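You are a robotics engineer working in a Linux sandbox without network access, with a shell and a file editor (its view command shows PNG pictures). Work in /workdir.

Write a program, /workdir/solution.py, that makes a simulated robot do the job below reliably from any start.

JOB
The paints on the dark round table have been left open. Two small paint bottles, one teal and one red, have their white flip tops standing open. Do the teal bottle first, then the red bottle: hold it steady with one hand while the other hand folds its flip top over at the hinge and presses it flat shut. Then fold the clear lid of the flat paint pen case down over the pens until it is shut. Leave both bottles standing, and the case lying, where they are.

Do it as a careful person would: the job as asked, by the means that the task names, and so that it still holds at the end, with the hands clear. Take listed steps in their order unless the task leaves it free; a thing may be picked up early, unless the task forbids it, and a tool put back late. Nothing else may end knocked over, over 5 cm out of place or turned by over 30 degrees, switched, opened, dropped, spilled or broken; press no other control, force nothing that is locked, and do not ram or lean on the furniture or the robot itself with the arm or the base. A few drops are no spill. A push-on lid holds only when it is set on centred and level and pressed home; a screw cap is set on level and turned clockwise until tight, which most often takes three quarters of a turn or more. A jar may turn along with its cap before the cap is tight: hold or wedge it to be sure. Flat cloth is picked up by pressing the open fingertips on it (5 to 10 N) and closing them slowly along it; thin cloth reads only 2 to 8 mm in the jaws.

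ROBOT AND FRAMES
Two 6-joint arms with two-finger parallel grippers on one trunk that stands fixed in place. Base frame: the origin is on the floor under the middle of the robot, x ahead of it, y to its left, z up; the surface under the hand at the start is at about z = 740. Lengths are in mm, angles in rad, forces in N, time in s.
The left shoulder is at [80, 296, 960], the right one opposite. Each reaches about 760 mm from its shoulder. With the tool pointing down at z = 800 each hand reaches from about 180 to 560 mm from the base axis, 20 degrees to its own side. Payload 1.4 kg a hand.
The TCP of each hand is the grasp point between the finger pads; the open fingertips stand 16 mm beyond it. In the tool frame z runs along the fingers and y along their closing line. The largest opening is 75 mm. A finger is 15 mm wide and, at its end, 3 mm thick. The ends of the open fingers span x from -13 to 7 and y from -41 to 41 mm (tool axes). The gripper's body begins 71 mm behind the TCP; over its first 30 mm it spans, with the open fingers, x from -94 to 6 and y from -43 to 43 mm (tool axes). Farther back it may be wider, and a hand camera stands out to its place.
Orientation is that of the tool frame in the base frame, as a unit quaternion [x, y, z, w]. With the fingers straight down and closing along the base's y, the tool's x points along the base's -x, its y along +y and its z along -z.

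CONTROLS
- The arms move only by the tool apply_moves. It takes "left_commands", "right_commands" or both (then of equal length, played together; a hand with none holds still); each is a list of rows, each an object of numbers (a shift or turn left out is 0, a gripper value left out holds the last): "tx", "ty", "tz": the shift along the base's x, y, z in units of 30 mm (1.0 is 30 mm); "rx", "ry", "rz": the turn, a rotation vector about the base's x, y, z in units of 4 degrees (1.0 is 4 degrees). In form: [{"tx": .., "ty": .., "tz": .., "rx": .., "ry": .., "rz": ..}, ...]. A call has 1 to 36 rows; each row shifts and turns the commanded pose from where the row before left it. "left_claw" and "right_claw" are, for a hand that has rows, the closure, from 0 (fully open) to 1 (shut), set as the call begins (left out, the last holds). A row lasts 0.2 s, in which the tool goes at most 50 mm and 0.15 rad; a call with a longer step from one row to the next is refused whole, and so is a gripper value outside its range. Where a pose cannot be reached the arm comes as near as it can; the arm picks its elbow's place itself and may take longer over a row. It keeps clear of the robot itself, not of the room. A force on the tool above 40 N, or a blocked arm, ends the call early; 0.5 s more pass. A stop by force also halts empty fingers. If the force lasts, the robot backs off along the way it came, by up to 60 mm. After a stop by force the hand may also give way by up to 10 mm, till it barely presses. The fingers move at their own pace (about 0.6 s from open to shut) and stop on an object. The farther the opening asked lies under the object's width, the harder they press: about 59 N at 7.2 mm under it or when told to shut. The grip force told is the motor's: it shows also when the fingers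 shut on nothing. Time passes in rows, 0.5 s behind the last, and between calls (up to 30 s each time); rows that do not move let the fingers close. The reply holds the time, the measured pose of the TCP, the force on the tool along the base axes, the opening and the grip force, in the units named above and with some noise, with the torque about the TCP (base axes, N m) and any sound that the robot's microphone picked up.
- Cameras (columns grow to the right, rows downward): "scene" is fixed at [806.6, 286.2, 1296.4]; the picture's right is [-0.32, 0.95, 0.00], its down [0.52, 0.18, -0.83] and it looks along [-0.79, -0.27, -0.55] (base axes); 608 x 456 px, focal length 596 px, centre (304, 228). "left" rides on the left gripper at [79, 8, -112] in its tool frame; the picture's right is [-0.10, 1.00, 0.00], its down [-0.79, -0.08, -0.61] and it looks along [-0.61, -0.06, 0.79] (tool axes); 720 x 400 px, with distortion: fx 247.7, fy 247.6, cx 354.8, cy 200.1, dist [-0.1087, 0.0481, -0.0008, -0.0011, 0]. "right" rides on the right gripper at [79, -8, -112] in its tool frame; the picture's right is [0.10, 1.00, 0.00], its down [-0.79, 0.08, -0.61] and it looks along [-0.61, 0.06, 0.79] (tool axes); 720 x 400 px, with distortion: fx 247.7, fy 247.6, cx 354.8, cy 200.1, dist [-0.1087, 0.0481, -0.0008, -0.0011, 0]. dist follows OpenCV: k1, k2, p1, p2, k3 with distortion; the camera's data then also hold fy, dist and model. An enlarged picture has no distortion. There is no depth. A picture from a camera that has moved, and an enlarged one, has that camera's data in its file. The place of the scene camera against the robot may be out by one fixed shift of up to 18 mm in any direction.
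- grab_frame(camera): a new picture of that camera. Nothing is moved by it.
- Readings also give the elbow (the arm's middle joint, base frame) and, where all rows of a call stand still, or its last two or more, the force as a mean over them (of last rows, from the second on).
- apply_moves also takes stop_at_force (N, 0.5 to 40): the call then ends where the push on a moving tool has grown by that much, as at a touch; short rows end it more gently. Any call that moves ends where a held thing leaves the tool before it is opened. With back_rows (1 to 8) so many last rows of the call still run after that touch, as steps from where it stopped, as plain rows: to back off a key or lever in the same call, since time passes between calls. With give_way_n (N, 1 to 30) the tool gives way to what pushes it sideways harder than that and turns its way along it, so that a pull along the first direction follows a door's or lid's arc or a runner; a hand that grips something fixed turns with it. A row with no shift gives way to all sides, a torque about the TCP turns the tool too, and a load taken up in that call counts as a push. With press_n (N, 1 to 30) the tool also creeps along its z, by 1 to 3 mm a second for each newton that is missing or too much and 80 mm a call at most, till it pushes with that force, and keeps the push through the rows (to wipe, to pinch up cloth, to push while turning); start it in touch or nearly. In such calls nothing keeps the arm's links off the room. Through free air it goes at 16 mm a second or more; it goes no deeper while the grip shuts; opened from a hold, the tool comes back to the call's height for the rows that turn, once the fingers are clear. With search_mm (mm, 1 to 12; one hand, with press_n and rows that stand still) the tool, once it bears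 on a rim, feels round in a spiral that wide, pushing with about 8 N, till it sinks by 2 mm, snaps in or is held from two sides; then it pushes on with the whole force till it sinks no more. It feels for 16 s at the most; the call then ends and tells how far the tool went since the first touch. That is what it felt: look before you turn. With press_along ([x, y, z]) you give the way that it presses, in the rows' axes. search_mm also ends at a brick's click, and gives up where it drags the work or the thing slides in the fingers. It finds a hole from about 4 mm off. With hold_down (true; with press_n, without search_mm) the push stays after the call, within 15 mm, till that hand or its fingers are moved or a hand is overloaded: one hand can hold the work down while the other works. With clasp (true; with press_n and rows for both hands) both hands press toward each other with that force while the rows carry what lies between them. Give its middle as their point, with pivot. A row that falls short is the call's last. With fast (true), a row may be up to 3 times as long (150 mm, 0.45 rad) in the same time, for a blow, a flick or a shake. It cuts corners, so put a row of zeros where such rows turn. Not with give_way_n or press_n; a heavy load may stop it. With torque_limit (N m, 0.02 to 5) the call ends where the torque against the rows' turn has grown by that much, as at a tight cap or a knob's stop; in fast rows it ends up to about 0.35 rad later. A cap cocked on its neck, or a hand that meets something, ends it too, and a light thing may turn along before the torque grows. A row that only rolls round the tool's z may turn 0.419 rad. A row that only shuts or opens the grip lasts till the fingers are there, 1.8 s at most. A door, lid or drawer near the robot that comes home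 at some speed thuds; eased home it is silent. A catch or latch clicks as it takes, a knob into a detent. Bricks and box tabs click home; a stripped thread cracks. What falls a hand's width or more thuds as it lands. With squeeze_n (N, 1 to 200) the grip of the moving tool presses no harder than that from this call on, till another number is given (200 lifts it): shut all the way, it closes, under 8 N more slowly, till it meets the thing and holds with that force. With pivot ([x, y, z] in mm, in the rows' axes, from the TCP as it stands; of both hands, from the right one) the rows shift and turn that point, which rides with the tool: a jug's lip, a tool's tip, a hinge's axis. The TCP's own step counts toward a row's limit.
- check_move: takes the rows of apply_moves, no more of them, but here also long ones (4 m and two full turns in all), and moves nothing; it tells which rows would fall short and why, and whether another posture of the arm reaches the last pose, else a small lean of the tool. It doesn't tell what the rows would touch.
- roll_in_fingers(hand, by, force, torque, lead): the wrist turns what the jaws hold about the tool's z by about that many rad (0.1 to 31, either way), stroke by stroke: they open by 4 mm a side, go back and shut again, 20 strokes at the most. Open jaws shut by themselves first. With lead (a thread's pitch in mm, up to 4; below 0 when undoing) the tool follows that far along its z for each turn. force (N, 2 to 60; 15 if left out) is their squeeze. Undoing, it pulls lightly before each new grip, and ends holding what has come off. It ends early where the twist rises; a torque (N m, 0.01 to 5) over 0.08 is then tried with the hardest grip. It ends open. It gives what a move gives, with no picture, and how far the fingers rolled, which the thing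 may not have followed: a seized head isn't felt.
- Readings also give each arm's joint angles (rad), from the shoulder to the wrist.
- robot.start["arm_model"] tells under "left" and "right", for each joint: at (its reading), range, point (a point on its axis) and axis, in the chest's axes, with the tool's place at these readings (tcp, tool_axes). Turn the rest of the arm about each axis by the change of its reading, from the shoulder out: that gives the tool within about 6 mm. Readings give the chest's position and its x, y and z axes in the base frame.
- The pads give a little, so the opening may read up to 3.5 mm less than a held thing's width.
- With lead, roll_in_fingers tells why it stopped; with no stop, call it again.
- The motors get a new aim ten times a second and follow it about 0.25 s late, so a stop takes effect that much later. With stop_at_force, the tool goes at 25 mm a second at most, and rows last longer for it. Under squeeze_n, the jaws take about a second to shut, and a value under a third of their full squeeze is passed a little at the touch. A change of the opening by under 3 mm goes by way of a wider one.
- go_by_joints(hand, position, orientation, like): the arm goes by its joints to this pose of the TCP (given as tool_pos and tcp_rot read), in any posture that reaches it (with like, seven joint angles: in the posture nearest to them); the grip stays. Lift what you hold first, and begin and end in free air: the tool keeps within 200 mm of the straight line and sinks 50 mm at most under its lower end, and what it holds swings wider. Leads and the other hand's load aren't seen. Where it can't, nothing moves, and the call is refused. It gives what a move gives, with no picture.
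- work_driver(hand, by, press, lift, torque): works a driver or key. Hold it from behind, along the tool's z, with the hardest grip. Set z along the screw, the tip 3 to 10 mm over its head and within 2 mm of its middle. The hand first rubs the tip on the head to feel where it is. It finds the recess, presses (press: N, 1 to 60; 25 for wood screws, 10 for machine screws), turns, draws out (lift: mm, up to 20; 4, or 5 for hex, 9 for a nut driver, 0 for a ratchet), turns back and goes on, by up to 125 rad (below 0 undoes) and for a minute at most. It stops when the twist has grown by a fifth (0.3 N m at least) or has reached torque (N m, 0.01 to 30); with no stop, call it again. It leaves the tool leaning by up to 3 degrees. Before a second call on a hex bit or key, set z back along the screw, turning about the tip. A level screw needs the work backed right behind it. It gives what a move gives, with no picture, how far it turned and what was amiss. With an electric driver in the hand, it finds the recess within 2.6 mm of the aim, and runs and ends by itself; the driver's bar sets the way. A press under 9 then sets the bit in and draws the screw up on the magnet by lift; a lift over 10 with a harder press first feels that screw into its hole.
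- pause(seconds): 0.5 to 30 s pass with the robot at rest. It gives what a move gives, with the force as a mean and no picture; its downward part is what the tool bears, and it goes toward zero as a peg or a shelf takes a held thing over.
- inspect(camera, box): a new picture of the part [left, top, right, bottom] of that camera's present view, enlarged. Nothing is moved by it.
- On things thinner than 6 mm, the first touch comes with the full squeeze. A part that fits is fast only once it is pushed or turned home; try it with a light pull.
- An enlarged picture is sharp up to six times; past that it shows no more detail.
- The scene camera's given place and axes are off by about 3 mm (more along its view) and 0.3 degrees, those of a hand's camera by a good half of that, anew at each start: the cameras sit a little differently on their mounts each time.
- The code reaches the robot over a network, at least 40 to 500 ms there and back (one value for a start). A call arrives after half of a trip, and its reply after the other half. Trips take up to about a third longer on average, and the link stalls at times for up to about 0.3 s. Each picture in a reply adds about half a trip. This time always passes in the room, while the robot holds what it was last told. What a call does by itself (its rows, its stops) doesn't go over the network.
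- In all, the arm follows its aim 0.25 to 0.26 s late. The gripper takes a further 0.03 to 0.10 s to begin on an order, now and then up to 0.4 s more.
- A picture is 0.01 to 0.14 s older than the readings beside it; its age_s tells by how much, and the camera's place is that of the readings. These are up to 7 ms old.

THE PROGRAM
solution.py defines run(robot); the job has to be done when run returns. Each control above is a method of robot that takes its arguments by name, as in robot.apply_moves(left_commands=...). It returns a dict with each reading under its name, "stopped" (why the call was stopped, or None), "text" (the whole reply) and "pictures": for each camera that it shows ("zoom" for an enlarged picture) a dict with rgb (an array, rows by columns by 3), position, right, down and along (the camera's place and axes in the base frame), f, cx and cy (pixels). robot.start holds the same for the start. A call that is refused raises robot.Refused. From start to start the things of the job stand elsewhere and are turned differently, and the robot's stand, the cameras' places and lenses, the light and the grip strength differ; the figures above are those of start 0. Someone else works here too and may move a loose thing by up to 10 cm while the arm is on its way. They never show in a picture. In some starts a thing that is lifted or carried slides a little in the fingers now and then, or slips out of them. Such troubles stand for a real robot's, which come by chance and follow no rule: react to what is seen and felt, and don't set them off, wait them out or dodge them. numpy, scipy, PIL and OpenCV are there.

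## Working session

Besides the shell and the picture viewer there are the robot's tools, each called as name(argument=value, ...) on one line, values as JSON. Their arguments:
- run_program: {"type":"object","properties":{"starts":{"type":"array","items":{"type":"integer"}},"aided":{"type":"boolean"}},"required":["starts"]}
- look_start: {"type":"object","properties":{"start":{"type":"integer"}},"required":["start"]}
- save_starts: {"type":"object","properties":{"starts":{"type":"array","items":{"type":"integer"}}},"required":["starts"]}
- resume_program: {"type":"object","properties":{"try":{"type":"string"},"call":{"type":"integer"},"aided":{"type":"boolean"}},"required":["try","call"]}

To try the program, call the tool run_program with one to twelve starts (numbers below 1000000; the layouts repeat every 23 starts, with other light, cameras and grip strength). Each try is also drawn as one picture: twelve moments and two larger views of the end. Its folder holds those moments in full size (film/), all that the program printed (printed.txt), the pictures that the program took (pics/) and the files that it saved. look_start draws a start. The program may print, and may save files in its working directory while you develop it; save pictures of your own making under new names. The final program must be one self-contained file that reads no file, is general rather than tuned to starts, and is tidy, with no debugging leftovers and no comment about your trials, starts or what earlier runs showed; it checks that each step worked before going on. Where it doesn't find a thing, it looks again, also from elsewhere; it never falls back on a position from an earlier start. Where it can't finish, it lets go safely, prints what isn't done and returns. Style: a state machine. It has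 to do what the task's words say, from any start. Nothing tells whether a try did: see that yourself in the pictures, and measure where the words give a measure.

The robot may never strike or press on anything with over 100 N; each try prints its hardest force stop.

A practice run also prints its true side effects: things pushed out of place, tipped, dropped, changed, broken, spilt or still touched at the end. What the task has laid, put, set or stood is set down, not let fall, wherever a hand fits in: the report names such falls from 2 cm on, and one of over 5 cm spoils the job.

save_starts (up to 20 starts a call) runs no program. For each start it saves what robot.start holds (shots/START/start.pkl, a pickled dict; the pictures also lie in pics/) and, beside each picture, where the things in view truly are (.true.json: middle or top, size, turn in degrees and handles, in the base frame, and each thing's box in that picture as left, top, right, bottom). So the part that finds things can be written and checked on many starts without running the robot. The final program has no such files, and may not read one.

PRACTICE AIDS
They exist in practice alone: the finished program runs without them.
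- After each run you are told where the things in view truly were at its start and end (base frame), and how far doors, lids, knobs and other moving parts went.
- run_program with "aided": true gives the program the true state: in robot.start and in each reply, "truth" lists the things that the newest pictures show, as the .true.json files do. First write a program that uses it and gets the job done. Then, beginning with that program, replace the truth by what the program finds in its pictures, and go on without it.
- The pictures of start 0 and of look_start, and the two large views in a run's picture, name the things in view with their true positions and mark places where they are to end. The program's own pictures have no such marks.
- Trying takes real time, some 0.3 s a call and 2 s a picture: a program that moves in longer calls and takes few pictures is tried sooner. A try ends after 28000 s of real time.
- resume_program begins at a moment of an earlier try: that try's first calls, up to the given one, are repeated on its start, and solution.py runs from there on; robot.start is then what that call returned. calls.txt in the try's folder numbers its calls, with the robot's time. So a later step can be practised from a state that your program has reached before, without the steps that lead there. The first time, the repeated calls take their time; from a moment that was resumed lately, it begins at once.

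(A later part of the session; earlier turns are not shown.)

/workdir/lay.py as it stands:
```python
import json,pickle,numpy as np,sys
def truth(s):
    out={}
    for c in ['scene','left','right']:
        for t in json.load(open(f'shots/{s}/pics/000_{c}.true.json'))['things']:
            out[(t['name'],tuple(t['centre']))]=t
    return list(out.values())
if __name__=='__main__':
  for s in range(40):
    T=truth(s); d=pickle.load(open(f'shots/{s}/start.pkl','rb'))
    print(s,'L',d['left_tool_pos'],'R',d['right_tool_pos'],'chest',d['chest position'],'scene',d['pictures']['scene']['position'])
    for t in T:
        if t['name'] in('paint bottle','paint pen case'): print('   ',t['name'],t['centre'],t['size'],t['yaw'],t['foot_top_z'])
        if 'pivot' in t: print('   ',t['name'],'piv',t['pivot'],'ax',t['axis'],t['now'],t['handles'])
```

```bash
cd /workdir; cat src/3_vision.py
```

```text
# ---------------------------------------------------------------- vision

class Camera:
    def __init__(self, data):
        self.position = np.array(data["position"], float)
        self.rot = Rotation.from_matrix(np.array([data["right"], data["down"], data["along"]], float).T).as_matrix()
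        self.focal = np.array([data["f"], data.get("fy") or data["f"]], float)
        self.centre = np.array([data["cx"], data["cy"]], float)
        self.dist = data.get("dist")
        self.size = np.array(np.shape(data["rgb"])[1::-1])

    def project(self, points):
        local = (points - self.position) @ self.rot
        xy = local[..., :2] / np.maximum(local[..., 2:], 1.0)
        if self.dist is not None:
            r2 = np.minimum(np.sum(xy * xy, -1, keepdims=True), 4.0)
            xy = xy * (1 + self.dist[0] * r2 + self.dist[1] * r2 * r2)
        return xy * self.focal + self.centre - 0.5

    def scale(self, point):
        """Pixels per mm at a point."""
        return self.focal[0] / max((point - self.position) @ self.rot[:, 2], 40.0)

    def inside(self, pixels, margin=2):
        return np.all((pixels >= margin) & (pixels < self.size - margin), -1)


class Picture(Camera):
    """A picture as tones: log brightness, log of red over green, log of blue over green."""

    def __init__(self, data):
        super().__init__(data)
        smooth = cv2.GaussianBlur(np.asarray(data["rgb"], np.float32), (0, 0), 0.8)
        red, green, blue = np.log(smooth + 12).transpose(2, 0, 1)
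        self.tone = np.dstack([(red + green + blue) / 3, red - green, blue - green])

    def sample(self, image, pixels):
        flat = np.clip(pixels.reshape(-1, 2), 0, self.size - 1.001)
        x, y = flat.astype(int).T
        fx, fy = (flat - np.floor(flat)).T.reshape((2, -1) + (1,) * (image.ndim - 2))
        value = ((image[y, x] * (1 - fx) + image[y, x + 1] * fx) * (1 - fy)
                 + (image[y + 1, x] * (1 - fx) + image[y + 1, x + 1] * fx) * fy)
        return value.reshape(pixels.shape[:-1] + image.shape[2:])

    def share(self, image, points):
        """The mean of an image over points in the room; a point out of view counts as 0."""
        pixels = self.project(points)
        return (self.sample(image, pixels) * self.inside(pixels)).mean(-1)


def likeness(colour, tone):
    """How well (0 to 1) tones match a named colour."""
    light, warm, cool = np.moveaxis(tone, -1, 0)
    if colour == "red":
        return ramp(warm - np.maximum(-cool, 0), 0.3, 0.65)
    if colour == "teal":
        return ramp(-warm, 0.25, 0.55) * ramp(cool, -0.25, -0.05)
    if colour == "yellow":
        return ramp(-cool - np.maximum(warm, 0), 0.2, 0.5)
    if colour == "blue":
        return ramp(cool - warm, 0.08, 0.25)
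    if colour == "clear":
        return ramp(np.hypot(warm + 0.04, cool - 0.02), 0.3, 0.18) * ramp(light, 3.9, 4.3)
    return ramp(np.hypot(warm - 0.03, cool + 0.04), 0.3, 0.17) * ramp(light, 4.0, 4.4)


def bottle_candidates(picture, name, feet):
    """Scores for a bottle of this colour standing at each of the feet, and the bottles."""
    toward = unit((picture.position - feet) * [1, 1, 0])[:, None]
    aside = np.cross(UP, toward)
    paint, white = likeness(name, picture.tone), likeness("white", picture.tone)

    def share(image, spots):
        a, b, z = np.array(spots, float).T[:, None, :, None]
        return picture.share(image, feet[:, None] + a * toward + b * aside + z * UP)

    def band(*heights):
        return [(16 * math.cos(a), 16 * math.sin(a), z) for a in (-0.9, -0.3, 0.3, 0.9) for z in heights]

    low, high = share(paint, band(5, 11)), share(paint, band(64, 70))
    label = share(np.maximum(paint, 0.8 * white), band(22, 36, 50))
    cap = share(white, [(9, 0, 97), (-9, 0, 97), (0, 9, 97), (0, -9, 97), (13, 4, 88), (13, -4, 88)])
    around = share(paint, [(0, b, z) for b in (-20, 20) for z in (10, 40, 70)] + [(21, 5, 0), (21, -5, 0)])
    scores = (0.25 + 0.75 * low) * high * (0.25 + 0.75 * label) * cap * (1 - 0.8 * around)
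    return scores, lambda i: Bottle(name, feet[i], np.eye(3))


def case_candidates(picture, name, feet):
    """Scores for the case, by the stripes of its pens, with the yellow pen over each of the feet."""
    yellow, red, blue = (likeness(colour, picture.tone) for colour in ("yellow", "red", "blue"))
    scores, turns = np.zeros(len(feet)), np.zeros(len(feet))
    seeds = np.nonzero(picture.share(yellow, feet[:, None] + 11 * UP) > 0.3)[0]
    length = np.linspace(-64, 64, 9)
    for angle in np.radians(np.arange(0, 360, 4)):
        def share(image, across, along):
            spots = np.array([(x, y, 11) for x in across for y in along]) @ turn(angle * UP).T
            return picture.share(image, feet[seeds, None] + spots)

        score = (share(yellow, [0], length) * (0.1 + 0.9 * share(red, [35.5], length))
                 * (0.1 + 0.9 * share(blue, [-12, 24], length)) * (1 - share(yellow, [-12, 12], length))
                 * (1 - 0.5 * share(yellow, [0], [-76, 76])))
        better = score > scores[seeds]
        scores[seeds[better]], turns[seeds[better]] = score[better], angle
    return scores, lambda i: Case(name, feet[i] + 6 * heading(turns[i]), turn(turns[i] * UP))


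def candidates(picture, name, centre, half, step, count=1):
    """The likeliest places of a thing in a part of the table, best first, as pairs of score and thing."""
    feet = table_grid(centre, half, step)
    scores, make = (case_candidates if name == "case" else bottle_candidates)(picture, name, feet)
    found = []
    while len(found) < count and scores.max() > 0.03:
        best = scores.argmax()
        found.append((float(scores[best]), make(best)))
        scores = scores * (np.linalg.norm(feet - feet[best], axis=1) > 45)
    return found


def outward(edges):
    return unit(edges[:, ::-1] * [1, -1])


def silhouette(picture, thing, part, spacing):
    """Points along the silhouette of a convex part (in its own frame), their normals in the picture, and its hull."""
    local = thing.PARTS[part]
    pixels = picture.project(thing.place(part, local))
    order = cv2.convexHull(pixels.astype(np.float32), returnPoints=False)[:, 0]
    ring = np.r_[order, order[0]]
    edges = np.diff(pixels[ring], axis=0)
    run = np.r_[0, np.cumsum(np.linalg.norm(edges, axis=1))]
    at = np.arange(spacing / 2, run[-1], max(spacing, run[-1] / 300))
    i = np.searchsorted(run, at) - 1
    t = ((at - run[i]) / (run[i + 1] - run[i]))[:, None]
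    return local[ring[i]] * (1 - t) + local[ring[i + 1]] * t, outward(edges[i]), pixels[order]


def depth_in(hull, pixels):
    """How far pixels lie inside a convex hull."""
    normals = outward(np.roll(hull, -1, 0) - hull)
    return np.min(np.sum(hull * normals, 1) - pixels @ normals.T, -1)


def outline(picture, thing, parts):
    """The pieces of the parts' silhouettes that show in the picture: part, points and normals."""
    scale = picture.scale(thing.centre)
    shapes = {part: silhouette(picture, thing, part, thing.SPACING * scale) for part in parts}
    for part, (local, normals, _) in shapes.items():
        pixels = picture.project(thing.place(part, local))
        keep = picture.inside(pixels, 4) & thing.plain(part, local, parts)
        for other in parts:
            if other not in (part, "body"):
                keep &= depth_in(shapes[other][2], pixels) < -0.5 * thing.SPACING * scale
        if keep.any():
            yield part, local[keep], normals[keep]


def edge_strength(picture, pixels, normals, offsets, colour, scale):
    """Strength (0 to 1) of a step from the colour to something else, at offsets along each normal."""
    line = pixels[:, None] + normals[:, None] * offsets[:, None]
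    out = max(1.5, 0.4 * scale) * normals[:, None]
    across = out[..., ::-1] * [1, -1]
    inner, outer = (np.mean([picture.sample(picture.tone, line + s * out + t * across) for t in (-1, 0, 1)], 0)
                    for s in (-1, 1))
    step = np.linalg.norm((inner - outer) * [1, 1.5, 1.5], axis=-1)
    match = likeness(colour, picture.sample(picture.tone, line - 2 * out))
    beyond = likeness(colour, picture.sample(picture.tone, line + 3 * out))
    return step / (step + 0.2) * match * (1 - {"white": 0.1, "clear": 0.4}.get(colour, 1.0) * beyond)


Edges = namedtuple("Edges", "part local normals targets weights")


def find_edges(picture, thing, parts, reach):
    """For each outline point, the best edge of the picture within `reach` mm."""
    scale = picture.scale(thing.centre)
    offsets = np.linspace(-reach, reach, 25) * scale
    found = []
    for part, local, normals in outline(picture, thing, parts):
        pixels = picture.project(thing.place(part, local))
        profile = edge_strength(picture, pixels, normals, offsets, thing.colour(part), scale)
        best = np.argmax(profile * (1 - 0.4 * (offsets / offsets[-1]) ** 2), 1)
        strength = profile[np.arange(len(best)), best]
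        near = np.abs(offsets - offsets[best][:, None]) <= max(0.6 * scale, 2.0, reach * scale / 11)
        peak = np.maximum(profile - 0.75 * strength[:, None], 0) * near + 1e-9
        shift = (peak * offsets).sum(1) / peak.sum(1)
        found.append(Edges(part, local, normals, pixels + normals * shift[:, None], ramp(strength, 0.15, 0.45)))
    return found


def misses(picture, thing, edges):
    """How far (pixels) the outline lies from the edges."""
    return np.concatenate([np.sum((picture.project(thing.place(e.part, e.local)) - e.targets) * e.normals, 1)
                           for e in edges])


def fit_outline(picture, thing, parts, reaches, axis=UP, axis_spread=0.06):
    """Draw the thing's pose and lid angle onto the picture's edges, seeking them ever nearer."""
    lid, steps = thing.lid, np.array([0.1] * 3 + [0.002] * 4)

    def doubts(guess):
        return np.r_[(guess.rot[:2, 2] - axis[:2]) / axis_spread, (guess.foot[2] - TABLE) / 12, (guess.lid - lid) / 0.06]

    for reach in np.array(reaches) * thing.SPACING:
        edges = find_edges(picture, thing, parts, reach)
        if not edges:
            break
        scale, weights = picture.scale(thing.centre), np.concatenate([e.weights for e in edges])
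        miss, doubt = misses(picture, thing, edges) / scale, doubts(thing)
        trials = [thing.nudged(step) for step in np.diag(steps)]
        miss_rate = np.array([misses(picture, t, edges) / scale - miss for t in trials]).T / steps
        doubt_rate = np.array([doubts(t) - doubt for t in trials]).T / steps
        damping = doubt_rate.T @ doubt_rate + np.diag([1e-3] * 3 + [10] * 4)
        change, spread = np.zeros(7), max(0.25, reach / 4)
        for _ in range(5):
            trust = weights / (1 + ((miss + miss_rate @ change) / spread) ** 2) / (2.5 * spread) ** 2
            change = -np.linalg.solve(miss_rate.T @ (miss_rate * trust[:, None]) + damping,
                                      miss_rate.T @ (trust * miss) + doubt_rate.T @ doubt)
        thing = thing.nudged(change)
    return thing


def backing(picture, thing, parts, slack):
    """The share of these parts' outline that has an edge within `slack`."""
    scale, strengths = picture.scale(thing.centre), [np.full(4, 0.3)]
    offsets = np.linspace(-slack, slack, 7) * thing.SPACING * scale
    for part, local, normals in outline(picture, thing, thing.PARTS):
        if part in parts:
            pixels = picture.project(thing.place(part, local))
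            profile = edge_strength(picture, pixels, normals, offsets, thing.colour(part), scale)
            strengths.append(ramp(profile.max(1), 0.1, 0.45))
    return float(np.concatenate(strengths).mean())


def lid_backing(picture, thing, slack=1.0):
    pixels = picture.project(thing.place("lid", thing.LID_SPOTS))
    colour = likeness(thing.colour("lid"), picture.sample(picture.tone, pixels))
    filled = np.where(picture.inside(pixels), colour, 0.6).mean()
    return backing(picture, thing, ("lid", "tab"), slack) * (0.3 + 0.7 * filled)


def quality(picture, thing):
    """How well (0 to 1) the picture bears the thing out, base and lid alike."""
    return min(backing(picture, thing, thing.BASE, 0.3), lid_backing(picture, thing, 0.3))


def measure(picture, guess):
    """The pose of a thing of which only the place is roughly known, and its quality."""
    found = candidates(picture, guess.name, guess.foot, (36, 36), 2.0)
    if not found:
        return guess, 0.0
    thing = fit_outline(picture, found[0][1], guess.BASE, (3.3, 2.6, 2, 1.4, 1))
    if isinstance(thing, Bottle):
        options = [thing.but(rot=thing.rot @ turn(a * UP), lid=guess.lid) for a in np.radians(np.arange(0, 360, 5))]
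    else:
        options = [thing.but(lid=a) for a in np.radians(np.arange(60, 170, 2.5))]
    scores = np.array([lid_backing(picture, option) for option in options])
    peaks = np.nonzero((scores >= np.roll(scores, 1)) & (scores >= np.roll(scores, -1)))[0]
    fits = [fit_outline(picture, options[i], guess.PARTS, (2, 1.4, 1, 0.8, 0.8))
            for i in sorted(peaks, key=lambda i: -scores[i])[:3]]
    return max(((fit, quality(picture, fit)) for fit in fits), key=lambda pair: pair[1])
```

```bash
cd /workdir; cat dev/kin.py dev/plan.py dev/load.py dev/lib0.py dev/bot2.py
```

```text
def unit(v):
    v = np.asarray(v, float)
    return v / np.maximum(np.linalg.norm(v, axis=-1, keepdims=True), 1e-9)

def heading(a):
    return np.array([math.cos(a), math.sin(a), 0.0])

UP = np.array([0.0, 0.0, 1.0])
JOINTS = [0, 1, 3, 4, 5, 6]

def wrap(a):
    return (a + np.pi) % (2 * np.pi) - np.pi

class Arm:
    """Closed-form kinematics of one arm, taken from the robot's own model."""

    def __init__(self, start, side):
        model = start["arm_model"][side]
        chest, origin = np.array(start["chest axes"]).T, np.array(start["chest position"])
        self.side = side
        self.at = np.array(model["at"])[JOINTS]
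        self.range = np.array(model["range"])[JOINTS]
        self.point = np.array(model["point"])[JOINTS] @ chest.T + origin
        self.axis = unit(np.array(model["axis"])[JOINTS] @ chest.T)
        self.tcp = chest @ np.array(model["tcp"]) + origin
        self.rot = Ro.from_matrix(chest @ np.array(model["tool_axes"]).T).as_matrix()
        p, a = self.point, self.axis
        wrist = p[5] + a[5] * ((p[4] - p[5]) @ a[5])
        self.wrist = self.rot.T @ (wrist - self.tcp)
        self.offset = np.linalg.norm((p[1] - p[0])[:2])
        self.lengths = [np.linalg.norm(v) for v in (p[2] - p[1], p[3] - p[2], wrist - p[3])]
        raw = self._angles(self.tcp[None], self.rot[None])[0][0]
        self.sign = np.ones(6)
        for i in range(6):
            tcp, rot = self.forward(self.at + 0.05 * np.eye(6)[i])
            self.sign[i] = np.sign(self._angles(tcp[None], rot[None])[0][0, i] - raw[i])
        self.raw = raw

    def forward(self, q):
        rot, shift = np.eye(3), np.zeros(3)
        for point, axis, angle in zip(self.point, self.axis, q - self.at):
            step = rv(axis * angle)
            shift, rot = shift + rot @ (point - step @ point), rot @ step
        return rot @ self.tcp + shift, rot @ self.rot

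    def _angles(self, tcp, rot):
        upper, fore, link = self.lengths
        wrist = tcp + rot @ self.wrist
        out = unit((wrist - self.point[0]) * [1, 1, 0])
        side = np.cross(UP, out)
        z = rot[:, :, 2]
        lean = np.sum(z * side, 1)
        along = unit(z - side * lean[:, None])
        bulge = np.cross(along, side)
        knuckle = wrist - link * along
        shoulder = self.point[0] * [1, 1, 0] + self.offset * out + UP * self.point[1][2]
        r, h = np.sum((knuckle - shoulder) * out, 1), (knuckle - shoulder)[:, 2]
        d = np.hypot(r, h)
        cosine = (upper ** 2 + d ** 2 - fore ** 2) / (2 * upper * d)
        rise = np.arctan2(h, r) + np.arccos(np.clip(cosine, -1, 1))
        elbow = shoulder + upper * (out * np.cos(rise)[:, None] + UP * np.sin(rise)[:, None])
        fall = np.arctan2(h - upper * np.sin(rise), r - upper * np.cos(rise))
        pitch = np.arctan2(along[:, 2], np.sum(along * out, 1))
        roll = np.arctan2(np.sum(rot[:, :, 1] * bulge, 1), -np.sum(rot[:, :, 0] * bulge, 1))
        raw = np.stack([np.arctan2(out[:, 1], out[:, 0]), rise, fall - rise, wrap(pitch - fall),
                        np.arcsin(np.clip(lean, -1, 1)), roll], 1)
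        return raw, upper + fore - d, (elbow, knuckle, wrist, bulge)

    def inverse(self, tcp, rot):
        """Joint angles, the least room (rad) to a joint's end, and the links' places, for a stack of poses."""
        raw, slack, links = self._angles(tcp, rot)
        q = self.at + self.sign * (raw - self.raw)
        room = np.minimum(q - self.range[:, 0], self.range[:, 1] - q).min(1)
        return q, np.minimum(room, (slack - 8) / 100), links

    def spheres(self, tcp, rot, gap):
        """Spheres that cover hand and forearm: centres (poses, n, 3), radii (n), and the joints' room."""
        _, room, (elbow, knuckle, wrist, bulge) = self.inverse(tcp, rot)
        hand = hand_spheres(self.side, gap)
        links = [(wrist + 45 * bulge, 38), (wrist + 0.5 * (knuckle - wrist) + 35 * bulge, 38), (knuckle, 42)]
        links += [(knuckle + t * (elbow - knuckle) + 20 * UP, 38) for t in (0.2, 0.4, 0.6, 0.8, 1.0)]
        centres = np.concatenate([tcp[:, None] + np.einsum("nij,kj->nki", rot, hand[:, :3]),
                                  np.stack([c for c, _ in links], 1)], 1)
        return centres, np.r_[hand[:, 3], [r for _, r in links]], room


def hand_spheres(side, gap):
    """Spheres (x, y, z, radius) in the tool frame; the fingers come first, tip to root."""
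    finger = [(13.5, 2.5, (4.5, -3)), (5, 3, (4, -3, -9)), (-5, 4, (3, -6, -15)), (-16, 6, (1, -11, -22)),
              (-29, 9, (-2, -17, -31)), (-44, 12, (-5, -25, -44)), (-61, 13, (-6, -30, -55, -80))]
    out = [(x, s * (gap / 2 + r - 0.5), z, r) for z, r, xs in finger for x in xs for s in (-1, 1)]
    out += [(x, y, -76, 10) for x in (-3, -85) for y in (-38, -19, 0, 19, 38)]
    out += [(x, y, -76, 10) for x in (-24, -44, -64) for y in (-38, 38)]
    out += [(-44, 0, z, 30) for z in (-100, -125, -150, -175)] + [(-80, 0, -96, 16)]
    y = 8 if side == "left" else -8
    out += [(x, y, -128, 8) for x in (0, 14, 28, 42, 56, 70)] + [(91, y, -128, 16)]
    return np.array(out, float)


def tool_rot(facing, tilt=0.0, sway=0.0):
    """Fingers down with the camera toward the heading `facing`; `tilt` swings the tips that way, `sway` to its left."""
    d = heading(facing)
    left = np.cross(UP, d)
    return rv(sway * d) @ rv(-tilt * left) @ np.array([d, -left, -UP]).T
TABLE=740.
def box_distance(p, centre, rot, half):
    d = np.abs((p - centre) @ rot) - half
    return np.linalg.norm(np.maximum(d, 0), axis=-1) + np.minimum(d.max(-1), 0)
def cyl_distance(p, centre, rot, radius, half):
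    l=(p-centre)@rot
    d=np.stack([np.hypot(l[...,0],l[...,1])-radius,np.abs(l[...,2])-half],-1)
    return np.linalg.norm(np.maximum(d, 0), axis=-1) + np.minimum(d.max(-1), 0)
class Bottle:
    def __init__(s,foot,hinge,lid=math.radians(110)):
        s.foot=np.array(foot,float);s.hinge=hinge;s.lid=lid
    def pivot(s): return s.foot+13.5*heading(s.hinge)+98*UP
    def body_distance(s,p): return cyl_distance(p,s.foot+48.5*UP,np.eye(3),15.5,48.5)
    def lid_distance(s,p):
        u=-heading(s.hinge);v=np.cross(UP,u);R=rv(-s.lid*v)@np.array([u,v,UP]).T
        return cyl_distance(p,s.pivot()+R@[14.5,0,2],R,14.5,2)
    def distance(s,p): return np.minimum(s.body_distance(p),s.lid_distance(p))
class Case:
    def __init__(s,centre,facing,lid=math.radians(120)):
        s.centre=np.array(centre,float);s.facing=facing;s.lid=lid
    def frame(s):
        u=heading(s.facing);return np.array([u,np.cross(UP,u),UP]).T
    def pivot(s): return s.centre+s.frame()@[-42.5,0,16]
    def distance(s,p):
        F=s.frame();R=rv(-s.lid*F[:,1])@F
        return np.minimum(box_distance(p,s.centre+7.5*UP,F,np.array([42.5,85,7.5])),box_distance(p,s.pivot()+R@[44,0,0],R,np.array([45,85,1.5])))
def clearance(c,r,things):
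    d=c[...,2]-TABLE-10
    for t in things: d=np.minimum(d,t.distance(c))
    return (d-r).min(-1)
def pair_clearance(c,r,c2,r2):
    d=np.sqrt(np.maximum((c*c).sum(-1)[...,None]+(c2*c2).sum(-1)-2*c@c2.T,0))
    return (d-r2).min(-1).__sub__(r).min(-1)
TIP=np.array([1.,0,16])
def hold_options(arms,b,others):
    out=[]
    for side,arm in arms.items():
        P=[(math.radians(f),math.radians(t)) for f in range(-180,180,6) for t in(46,51,56)]
        R=np.array([tool_rot(*p) for p in P])
        tcp=np.array([b.foot+(58 if t<0.95 else 62)*UP-3*heading(f) for f,t in P])
        score=np.full(len(P),99.)
        for back in(0,25,50,80):
            c,r,room=arm.spheres(tcp-back*R[:,:,2],R,60)
            score=np.minimum(score,np.minimum(clearance(c,r,others),room*150))
            if back==0: score=np.minimum(score,(b.lid_distance(c)-r).min(-1))
        out+=[(score[i],side,P[i],tcp[i],R[i]) for i in np.nonzero(score>3)[0]]
    return out
def push_options(arm,b,others):
    P=[(math.radians(f),math.radians(t),math.radians(w)) for f in range(-180,180,15) for t in(-30,-15,0,12,24) for w in(-36,-24,-12,0,12,24,36) if math.hypot(t,w)<40]
    R=np.array([tool_rot(*p) for p in P]);u=-heading(b.hinge)
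    off=R@TIP
    ok=arm.inverse(b.pivot()+15*u+4*UP-off,R)[1]>0.08
    R,off,P=R[ok],off[ok],[p for p,o in zip(P,ok) if o]
    hs=hand_spheres(arm.side,0)[:40]
    rel=np.einsum('nij,kj->nki',R,hs[:,:3]-TIP)
    low=(rel[...,2]-hs[:,3]).min(1)
    back=np.full(len(R),60.)
    for d in np.arange(60,14,-2.):
        c=(b.pivot()-d*u+(14-low)[:,None]*UP)[:,None]+rel
        clear=np.min([(b.lid_distance(c+h*UP)-hs[:,3]).min(1) for h in(0,8,16)],0)
        back=np.where((clear>5)&(back<=d+2),d,back)
    way=np.stack([b.pivot()+a[:,None]*u+(h-low)[:,None]*UP-off for a,h in[(-back,45),(-back,14),(back*0+4,14),(back*0+16,3)]],1)
    score=np.full(len(R),99.);C=[]
    for k in range(4):
        c,r,room=arm.spheres(way[:,k],R,0);C.append(c)
        score=np.minimum(score,np.minimum(clearance(c,r,others)*2,room*150))
    tilt=np.degrees(np.arccos(-R[:,2,2]))
    cost=0.25*tilt+0.8*(back-18)
    ok=score>3
    return score[ok],cost[ok],np.stack(C,1)[ok],r,way[ok],R[ok],[p for p,o in zip(P,ok) if o],back[ok]
def plan_bottle(arms,b,others,verbose=False):
    H=hold_options(arms,b,others);PO={s:push_options(a,b,others) for s,a in arms.items()}
    best=None
    def soft(x,want): return np.maximum(want-x,0)**2/want*2
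    for sc,side,par,tcp,R in H:
        o='left' if side=='right' else 'right'
        psc,cost,C,r,way,PR,PP,back=PO[o]
        if not len(psc): continue
        c2,r2,_=arms[side].spheres(tcp[None],R[None],31)
        d=pair_clearance((C-tcp).astype(np.float32),r,(c2[0]-tcp).astype(np.float32),r2).min(1)
        tot=soft(sc,18)+soft(psc,25)+cost+soft(d,35)
        i=tot.argmin()
        if best is None or tot[i]<best[0]: best=(tot[i],dict(holder=side,pusher=o,tcp=tcp,R=R,way=way[i],PR=PR[i],info=f'{side} hold {np.degrees(par).round()} clr {sc:.0f} | push {np.degrees(PP[i]).round()} back {back[i]:.0f} clr {psc[i]:.0f} pair {d[i]:.0f} tot {tot[i]:.0f}'))
    return best[1] if best else None
def from_truth(T):
    B=[];case=None
    for t in T:
        if t['name']=='paint bottle flip top' and t['now']>5 and t['pivot'][0]<600:
            h=math.atan2(-t['axis'][0],t['axis'][1]);B.append(Bottle(np.array(t['pivot'])-13.5*heading(h)-98*UP,h))
        if t['name']=='paint pen case': case=Case([*t['centre'][:2],740],math.radians(t['yaw']-90))
    B.sort(key=lambda b:-b.foot[0])
    return B[0],B[1],case
import glob,pickle,time,sys,os,json
sys.path.insert(0,'/workdir');sys.path.insert(0,'/workdir/dev')
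for _f in sorted(glob.glob('/workdir/src/*.py')): exec(compile(open(_f).read(),_f,'exec'))
from sheet import sheet
from lay import truth
def draw(data,things):
    pic=Picture(data);im=np.array(data['rgb']).copy()
    for b in things:
      for part,local,normal in outline(pic,b,b.PARTS):
        for u in pic.project(b.place(part,local)): cv2.circle(im,(int(u[0]*8),int(u[1]*8)),8,(0,255,0) if part not in b.BASE else (255,255,0),-1,cv2.LINE_AA,3)
    return im[:,:,::-1]
def yaw(b): return math.degrees(math.atan2(b.rot[1,0],b.rot[0,0]))
def desc(b): return f'{b.name} c{b.centre.round(1)} lean{np.degrees(b.rot[:2,2]).round(1)} yaw {yaw(b):.1f} lid {math.degrees(b.lid):.1f}'
def true_things(T):
    B=[];out={}
    for t in T:
        if t['name']=='paint bottle flip top' and t['pivot'][0]<600:
            a=math.atan2(t['axis'][0],-t['axis'][1]);B.append((np.array(t['pivot'])+13.4*heading(a)-98*UP,turn(a*UP),math.radians(t['now'])))
        if t['name']=='paint pen case': out['case']=Case('case',[*t['centre'][:2],740],turn(math.radians(t['yaw']-90)*UP))
    B.sort(key=lambda b:-b[0][0])
    for n,b in zip(('teal','red'),B): out[n]=Bottle(n,*b)
    return out
import time, pickle, math
import numpy as np, cv2
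from scipy.spatial.transform import Rotation as Ro
def rv(v): return Ro.from_rotvec(v).as_matrix()
def logr(R): return Ro.from_matrix(R).as_rotvec()
DOWN=np.diag([-1.,1,-1])
class Kin:
    def __init__(s,start,side):
        m=start['arm_model'][side]; idx=[0,1,3,4,5,6]
        C=np.array(start['chest axes']).T; c=np.array(start['chest position'])
        s.at=np.array(m['at'])[idx]; s.rng=np.array(m['range'])[idx]
        s.pt=np.array(m['point'])[idx]@C.T+c; s.ax=np.array(m['axis'])[idx]@C.T
        s.ax/=np.linalg.norm(s.ax,axis=1)[:,None]
        s.tcp=C@np.array(m['tcp'])+c; s.R=Ro.from_matrix(C@np.array(m['tool_axes']).T).as_matrix()
    def fk(s,q):
        R=np.eye(3);t=np.zeros(3);P=[];A=[]
        for i in range(6):
            P.append(R@s.pt[i]+t);A.append(R@s.ax[i])
            r=rv(s.ax[i]*(q[i]-s.at[i])); t=t+R@(s.pt[i]-r@s.pt[i]); R=R@r
        return R@s.tcp+t,R@s.R,np.array(P),np.array(A)
    def ik(s,p,R,q0,n=60):
        q=np.array(q0,float)
        for i in range(n):
            pp,RR,P,A=s.fk(q)
            e=np.r_[(p-pp)/200,logr(R@RR.T)]
            if np.linalg.norm(e)<1e-4: break
            J=np.vstack([np.cross(A,pp-P).T/200,A.T])
            d=J.T@np.linalg.solve(J@J.T+1e-3*np.eye(6),e)
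            d*=min(1,0.4/np.abs(d).max())
            q=np.clip(q+d,s.rng[:,0],s.rng[:,1])
        return q,np.linalg.norm(e)
class Bot:
    def __init__(s,robot):
        s.r=robot; s.last=robot.start
        s.cmd={h:s.pose(h) for h in('left','right')}
    def pose(s,h):
        return np.array(s.last[h+'_tool_pos']),Ro.from_quat(s.last[h+'_tcp_rot']).as_matrix()
    def q(s,h): return np.array(s.last[h+'_joint angles'])[[0,1,3,4,5,6]]
    def move(s,h,p=None,R=None,step=20,claw=None,still=0,**kw):
        p0,R0=s.cmd[h]; p=p0 if p is None else np.array(p,float); R=R0 if R is None else R
        w=logr(R@R0.T); n=int(max(1,math.ceil(np.linalg.norm(p-p0)/step),math.ceil(np.linalg.norm(w)/0.1)))
        d=(p-p0)/n/30; w=np.degrees(w)/n/4
        rows=[dict(tx=d[0],ty=d[1],tz=d[2],rx=w[0],ry=w[1],rz=w[2])]*n+[dict(tx=0.)]*still
        if claw is not None: kw[h+'_claw']=claw
        for i in range(0,len(rows),36):
            s.last=s.r.apply_moves(**{h+'_commands':rows[i:i+36]},**kw)
            if s.last['stopped']: print('STOP',s.last['stopped'])
        s.cmd[h]=(p,R)
        a,b=s.pose(h)
        print(h,'t',s.last['time'],'cmd',p.round(1),'err',(a-p).round(1),np.degrees(logr(b@R.T)).round(1),'F',s.last[h+'_wrist_force'],'gap',s.last[h+'_finger_gap'],[ (k,v) for k,v in s.last.items() if 'sound' in k or 'hear' in k])
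        return s.last
    def shot(s,cam,name,box=None):
        r=s.r.inspect(camera=cam,box=box) if box is not None else s.r.grab_frame(camera=cam)
        p=r['pictures']['zoom' if box is not None else cam]
        pickle.dump(dict(pic=p,state={k:v for k,v in s.last.items() if k not in('pictures','text','arm_model')},cam=cam,truth=r.get('truth')),open(name+'.pkl','wb'))
        return p
def proj(p,P):
    c=(np.atleast_2d(P)-p['position'])@np.array([p['right'],p['down'],p['along']]).T
    x=c[:,0]/c[:,2];y=c[:,1]/c[:,2]
    if 'dist' in p:
        k1,k2,p1,p2,k3=p['dist'];r2=x*x+y*y;g=1+k1*r2+k2*r2*r2
        x,y=x*g+2*p1*x*y+p2*(r2+2*x*x),y*g+p1*(r2+2*y*y)+2*p2*x*y
    return np.c_[p['f']*x+p['cx'],p.get('fy',p['f'])*y+p['cy']]
def lids(r): return [(t['pivot'],t['now']) for t in r.get('truth',[]) if 'pivot' in t and t['pivot'][0]<600]
class Bot2(Bot):
    def __init__(s,robot):
        super().__init__(robot); s.arms={h:Arm(robot.start,h) for h in('left','right')}
    def send(s,h,poses,still=0,claw=None,**kw):
        rows=[];p0,R0=s.cmd[h]
        for p,R in poses:
            d=(p-p0)/30;w=np.degrees(logr(R@R0.T))/4;rows.append(dict(tx=d[0],ty=d[1],tz=d[2],rx=w[0],ry=w[1],rz=w[2]));p0,R0=p,R
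        rows+=[dict(tx=0.)]*still
        if claw is not None: kw[h+'_claw']=claw
        for i in range(0,len(rows),36):
            s.last=s.r.apply_moves(**{h+'_commands':rows[i:i+36]},**kw)
            if s.last['stopped']: print('STOP',s.last['stopped'])
        s.cmd[h]=(p0,R0);a,b=s.pose(h)
        print(h,'t',s.last['time'],'cmd',p0.round(1),'err',(a-p0).round(1),np.degrees(logr(b@R0.T)).round(1),'F',s.last[h+'_wrist_force'],'gap',s.last[h+'_finger_gap'])
    def travel(s,h,p,R,**kw):
        a=s.arms[h];q0=a.inverse(s.cmd[h][0][None],s.cmd[h][1][None])[0][0];q1,room,_=a.inverse(np.array(p,float)[None],R[None]);q1=q1[0]
        n=int(max(2,np.abs(q1-q0).sum()/0.12,np.linalg.norm(p-s.cmd[h][0])/25))
        print('room',room)
        s.send(h,[a.forward(q0+(q1-q0)*i/n) for i in range(1,n)]+[(np.array(p,float),R)],**kw)
    def zoom(s,cam,name,P,w=50):
        p,R=s.pose(cam);pic=s.r.start['pictures'][cam];p0,R0=np.array(s.r.start[cam+'_tool_pos']),Ro.from_quat(s.r.start[cam+'_tcp_rot']).as_matrix()
        c=proj(pic,R0@R.T@(P-p)+p0)[0]
        return s.shot(cam,name,[int(max(0,c[0]-w*1.8)),int(max(0,c[1]-w)),int(min(720,c[0]+w*1.8)),int(min(400,c[1]+w))])
def extra(r):
    known=('tool_pos','tcp_rot','wrist_force','torque','finger_gap','gripper_force','joint angles','elbow','chest','time','mean force')
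    e=[l for l in r['text'].split('\n') if not any(k in l.split(':')[0] for k in known)]
    if e: print('   TEXT',e)
```

```bash
cd /workdir; cat lay.py; cat dev/t2.py dev/t3.py dev/t4.py dev/v3.py dev/sheet.py; ls runs/006* runs/007* runs/008*; python lay.py 2>/dev/null | head -30
```

```text
import json,pickle,numpy as np,sys
def truth(s):
    out={}
    for c in ['scene','left','right']:
        for t in json.load(open(f'shots/{s}/pics/000_{c}.true.json'))['things']:
            out[(t['name'],tuple(t['centre']))]=t
    return list(out.values())
if __name__=='__main__':
  for s in range(40):
    T=truth(s); d=pickle.load(open(f'shots/{s}/start.pkl','rb'))
    print(s,'L',d['left_tool_pos'],'R',d['right_tool_pos'],'chest',d['chest position'],'scene',d['pictures']['scene']['position'])
    for t in T:
        if t['name'] in('paint bottle','paint pen case'): print('   ',t['name'],t['centre'],t['size'],t['yaw'],t['foot_top_z'])
        if 'pivot' in t: print('   ',t['name'],'piv',t['pivot'],'ax',t['axis'],t['now'],t['handles'])
def lids(r): return [(t['pivot'],t['now']) for t in r.get('truth',[]) if 'pivot' in t and t['pivot'][0]<600]
class Bot2(Bot):
    def __init__(s,robot):
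        super().__init__(robot); s.arms={h:Arm(robot.start,h) for h in('left','right')}
    def send(s,h,poses,still=0,claw=None,**kw):
        rows=[];p0,R0=s.cmd[h]
        for p,R in poses:
            d=(p-p0)/30;w=np.degrees(logr(R@R0.T))/4;rows.append(dict(tx=d[0],ty=d[1],tz=d[2],rx=w[0],ry=w[1],rz=w[2]));p0,R0=p,R
        rows+=[dict(tx=0.)]*still
        if claw is not None: kw[h+'_claw']=claw
        for i in range(0,len(rows),36):
            s.last=s.r.apply_moves(**{h+'_commands':rows[i:i+36]},**kw)
            if s.last['stopped']: print('STOP',s.last['stopped'])
        s.cmd[h]=(p0,R0);a,b=s.pose(h)
        print(h,'t',s.last['time'],'cmd',p0.round(1),'err',(a-p0).round(1),np.degrees(logr(b@R0.T)).round(1),'F',s.last[h+'_wrist_force'],'gap',s.last[h+'_finger_gap'])
    def travel(s,h,p,R,**kw):
        a=s.arms[h];q0=a.inverse(s.cmd[h][0][None],s.cmd[h][1][None])[0][0];q1,room,_=a.inverse(np.array(p,float)[None],R[None]);q1=q1[0]
        n=int(max(2,np.abs(q1-q0).sum()/0.12,np.linalg.norm(p-s.cmd[h][0])/25))
        print('room',room)
        s.send(h,[a.forward(q0+(q1-q0)*i/n) for i in range(1,n)]+[(np.array(p,float),R)],**kw)
    def zoom(s,cam,name,P,w=50):
        p,R=s.pose(cam);pic=s.r.start['pictures'][cam];p0,R0=np.array(s.r.start[cam+'_tool_pos']),Ro.from_quat(s.r.start[cam+'_tcp_rot']).as_matrix()
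        c=proj(pic,R0@R.T@(P-p)+p0)[0]
        return s.shot(cam,name,[int(max(0,c[0]-w*1.8)),int(max(0,c[1]-w)),int(min(720,c[0]+w*1.8)),int(min(400,c[1]+w))])
def extra(r):
    known=('tool_pos','tcp_rot','wrist_force','torque','finger_gap','gripper_force','joint angles','elbow','chest','time','mean force')
    e=[l for l in r['text'].split('\n') if not any(k in l.split(':')[0] for k in known)]
    if e: print('   TEXT',e)
def run(robot):
    b=Bot2(robot)
    teal,red,case=from_truth(robot.start['truth'])
    bt=teal;pl=plan_bottle(b.arms,bt,[red,case]);print(pl['info'])
    H,P=pl['holder'],pl['pusher'];R=pl['R']
    b.travel(H,pl['tcp']-90*R[:,2]+40*UP,R,claw=0.15);extra(b.last)
    b.zoom(H,'a0',bt.foot+70*UP,70)
    b.move(H,pl['tcp']-60*R[:,2])
    b.zoom(H,'a1',bt.foot+70*UP,80)
    b.move(H,pl['tcp'],step=10)
    b.zoom(H,'a2',bt.foot+90*UP,90)
    b.move(H,claw=1,still=6,squeeze_n=20);extra(b.last);print(b.last[H+'_gripper_force'])
    b.zoom(H,'a3',bt.foot+90*UP,90)
    b.travel(P,pl['way'][0]+40*UP,pl['PR'],claw=1);extra(b.last)
    b.move(P,pl['way'][0]);extra(b.last)
    b.zoom(P,'a4',bt.foot+90*UP,70)
    b.move(P,pl['way'][1],step=8);extra(b.last)
    b.zoom(H,'a5',bt.foot+90*UP,90)
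    b.move(P,pl['way'][2],step=5);extra(b.last)
    b.zoom(H,'a6',bt.foot+90*UP,90);print(lids(pickle.load(open('a6.pkl','rb'))))
    b.move(P,pl['way'][3],step=5);extra(b.last)
    b.zoom(P,'a7',bt.foot+90*UP,70);print(lids(pickle.load(open('a7.pkl','rb'))))
    for i in range(6):
        b.move(P,pl['way'][3]-(i+1)*4*UP,step=2,still=2);extra(b.last);print(lids(b.last))
    b.move(P,pl['way'][3]+30*UP)
    b.zoom(H,'a8',bt.foot+90*UP,90);print(lids(pickle.load(open('a8.pkl','rb'))))
def cs(r): return [(t['centre'],t['yaw']) for t in r['truth'] if t['name']=='paint pen case']+[t['now'] for t in r['truth'] if t['name']=='paint pen case lid']
def run(robot):
    b=Bot2(robot)
    teal,red,case=from_truth(robot.start['truth'])
    P='right';u=heading(case.facing);R=tool_rot(case.facing+math.pi/2)
    def tip(r,a): return case.pivot()+r*(u*math.cos(math.radians(a))+UP*math.sin(math.radians(a)))-R@TIP
    b.travel(P,tip(40,0)+130*UP,R,claw=0)
    b.zoom(P,'c0',case.centre+20*UP,110)
    b.travel(P,tip(85,130)+70*UP,R,claw=1)
    b.zoom(P,'c1',case.centre+20*UP,130)
    b.move(P,tip(85,130),step=10)
    for a in(115,100,85,70,55,40,25,10,0):
        b.move(P,tip(72,a),step=6);extra(b.last) if 'heard' in b.last else 0
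        print(a,cs(b.last))
        if a in(85,40,0): b.zoom(P,f'c2_{a}',case.centre+20*UP,170)
    for i in range(5):
        b.move(P,tip(72,0)-(i+1)*6*UP,step=3,still=1);print(cs(b.last))
    b.move(P,tip(40,0)+130*UP,claw=0)
    b.zoom(P,'c3',case.centre+20*UP,110)
def run(robot):
    b=Bot2(robot)
    teal,red,case=from_truth(robot.start['truth'])
    sc=robot.start['pictures']['scene']
    for n,t in(('s0',teal),('s1',red)):
        c=proj(sc,t.foot+62*UP)[0];b.shot('scene',n,[int(c[0]-80),int(c[1]-60),int(c[0]+80),min(456,int(c[1]+60))])
    R=tool_rot(math.pi,math.radians(-45))
    R=tool_rot(math.radians(170),math.radians(-40))
    b.travel('right',np.array([330,-170,930.]),R)
    b.zoom('right','s2',red.foot+60*UP,110)
    R=tool_rot(math.radians(135),math.radians(-40))
    b.travel('left',np.array([400,130,890.]),R)
    b.zoom('left','s3',teal.foot+60*UP,110)
exec(open('/workdir/dev/load.py').read())
W=true_things(truth(22))
L=[f'runs/007_start22/{n}.pkl' for n in('c0','c1')]
for i,f in enumerate(L):
    d=pickle.load(open(f,'rb'))['pic'];t=time.time();b,q=measure(Picture(d),W['case']);print(desc(b),q,time.time()-t);cv2.imwrite(f'/tmp/v{i}.png',draw(d,[b]))
sheet([f'/tmp/v{i}.png' for i in range(len(L))],cols=2,w=720)
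for s in range(0,40,2):
    W=true_things(truth(s));P=pickle.load(open(f'shots/{s}/start.pkl','rb'))['pictures'];o=f'{s:2d}'
    for n in('teal','red','case'):
        o+=' | '+n
        for c in('left','right','scene'):
            C=candidates(Picture(P[c]),n,(400,0),(220,330),4.,4)
            good=[sc for sc,b in C if np.linalg.norm(b.foot-W[n].foot)<45];bad=[sc for sc,b in C if np.linalg.norm(b.foot-W[n].foot)>=45]
            o+=' %.2f/%.2f'%(max(good+[0]),max(bad+[0]))
    print(o.replace('0.','.'))
P=pickle.load(open('shots/5/start.pkl','rb'))['pictures']['scene'];Q=pickle.load(open('shots/12/start.pkl','rb'))['pictures']['scene'];S=pickle.load(open('shots/2/start.pkl','rb'))['pictures']['scene']
from scipy.optimize import least_squares
print(least_squares(lambda x:np.r_[Camera(P).project(np.array([x[0],x[1],x[2]]))-[484,261],Camera(P).project(np.array([x[0],x[1],x[3]]))-[480,296],Camera(S).project(np.array([x[0],-x[1],x[2]]))-[75,163],Camera(Q).project(np.array([x[0],x[1],x[2]]))-[402,132]],[150,400,870,820]).x)
import sys,pickle,cv2,numpy as np
def sheet(files,out='o.png',cols=3,w=600):
    ims=[]
    for f in files:
        im=pickle.load(open(f,'rb'))['pic']['rgb'][:,:,::-1] if f.endswith('pkl') else cv2.imread(f)
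        k=min(w/im.shape[1],w*400/720/im.shape[0]);im=cv2.resize(im,None,fx=k,fy=k,interpolation=cv2.INTER_AREA)
        c=np.zeros((int(w*400/720)+2,w+2,3),np.uint8);c[:im.shape[0],:im.shape[1]]=im
        cv2.putText(c,'/'.join(f.split('/')[-3:])[-34:],(3,14),0,0.45,(0,255,255),1);ims.append(c)
    while len(ims)%cols: ims.append(ims[0]*0)
    cv2.imwrite(out,np.vstack([np.hstack(ims[i:i+cols]) for i in range(0,len(ims),cols)]))
if __name__=='__main__': sheet(sys.argv[3:],cols=int(sys.argv[1]),w=int(sys.argv[2]))
runs/006_start22:
a0.pkl
a1.pkl
a2.pkl
a3.pkl
a4.pkl
a5.pkl
a6.pkl
a7.pkl
a8.pkl
calls.txt
film
film.png
pics
printed.txt
solution.py

runs/007_start22:
c0.pkl
c1.pkl
c2_0.pkl
c2_40.pkl
c2_85.pkl
c3.pkl
calls.txt
film
film.png
pics
printed.txt
solution.py

runs/008_start22:
calls.txt
film
film.png
pics
printed.txt
s0.pkl
s1.pkl
s2.pkl
s3.pkl
solution.py
0 L [315.2, 236.2, 974.6] R [271.5, -21.2, 975.7] chest [-0.2, -0.1, 960.0] scene [ 806.6  286.2 1296.4]
    paint bottle [430.0, 150.0, 788.0] [33.0, 31.0, 97.0] 180.0 [740.0, 837.0]
    paint bottle flip top piv [430.0, 136.0, 838.0] ax [1.0, 0.0, 0.0] 110.0 [[430.0, 124.0, 864.0]]
    paint bottle [321.0, 9.0, 789.0] [33.0, 31.0, 97.0] -124.0 [740.0, 837.0]
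    paint bottle flip top piv [332.0, 1.0, 838.0] ax [0.55, 0.83, 0.0] 110.0 [[343.0, -6.0, 864.0]]
    paint pen case lid piv [311.0, 68.0, 756.0] ax [0.99, 0.15, 0.0] 119.9 [[317.0, 24.0, 833.0]]
    paint pen case [305.0, 110.0, 747.0] [170.0, 85.0, 15.0] -172.0 [740.0, 755.0]
1 L [266.5, 63.1, 975.4] R [323.9, -224.4, 974.9] chest [0.1, 0.0, 960.0] scene [ 708.3  255.1 1443.2]
    paint bottle [488.0, -57.0, 788.0] [33.0, 31.0, 97.0] -91.0 [740.0, 837.0]
    paint bottle flip top piv [501.0, -57.0, 838.0] ax [0.02, 1.0, 0.0] 110.0 [[514.0, -58.0, 864.0]]
    paint bottle [326.0, -161.0, 788.0] [33.0, 31.0, 97.0] -151.0 [740.0, 837.0]
    paint bottle flip top piv [332.0, -173.0, 838.0] ax [0.88, 0.48, 0.0] 110.0 [[338.0, -184.0, 864.0]]
    paint pen case lid piv [311.0, -32.0, 756.0] ax [0.99, 0.15, 0.0] 120.0 [[317.0, -76.0, 833.0]]
    paint pen case [305.0, 10.0, 747.0] [170.0, 85.0, 15.0] -172.0 [740.0, 755.0]
2 L [274.0, 442.3, 973.3] R [305.1, -133.3, 975.2] chest [0.2, 0.0, 960.0] scene [ 852.7   92.9 1438.7]
    paint bottle [430.0, 50.0, 788.0] [33.0, 31.0, 97.0] 180.0 [740.0, 837.0]
    paint bottle flip top piv [430.0, 36.0, 838.0] ax [1.0, 0.0, 0.0] 110.0 [[430.0, 24.0, 864.0]]
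    paint bottle [378.0, -138.0, 788.0] [33.0, 31.0, 97.0] 61.0 [740.0, 837.0]
    paint bottle flip top piv [366.0, -132.0, 838.0] ax [-0.49, -0.87, 0.0] 110.0 [[355.0, -126.0, 864.0]]
    paint pen case lid piv [311.0, -32.0, 756.0] ax [0.99, 0.15, 0.0] 120.0 [[317.0, -76.0, 833.0]]
    paint pen case [305.0, 10.0, 747.0] [170.0, 85.0, 15.0] -172.0 [740.0, 755.0]
3 L [255.4, 92.7, 1006.0] R [309.4, -127.8, 975.5] chest [-0.0, 0.0, 960.1] scene [ 602.2  369.6 1381.3]
    paint bottle [430.0, 50.0, 788.0] [33.0, 31.0, 97.0] 180.0 [740.0, 837.0]
    paint bottle flip top piv [430.0, 36.0, 838.0] ax [1.0, 0.0, 0.0] 110.0 [[430.0, 24.0, 864.0]]
    paint bottle [309.0, -120.0, 788.0] [33.0, 31.0, 97.0] -6.0 [740.0, 837.0]
    paint bottle flip top piv [310.0, -107.0, 838.0] ax [-0.99, 0.11, 0.0] 110.0 [[312.0, -94.0, 864.0]]
    paint pen case lid piv [311.0, -32.0, 756.0] ax [0.99, 0.15, 0.0] 120.0 [[317.0, -76.0, 833.0]]
    paint pen case [305.0, 10.0, 747.0] [170.0, 85.0, 15.0] -172.0 [740.0, 755.0]
4 L [273.0, 446.5, 973.1] R [292.4, -161.1, 975.1] chest [-0.1, 0.0, 960.0] scene [ 567.7  633.1 1417. ]
    paint bottle [430.0, 50.0, 788.0] [33.0, 31.0, 97.0] 180.0 [740.0, 837.0]
```

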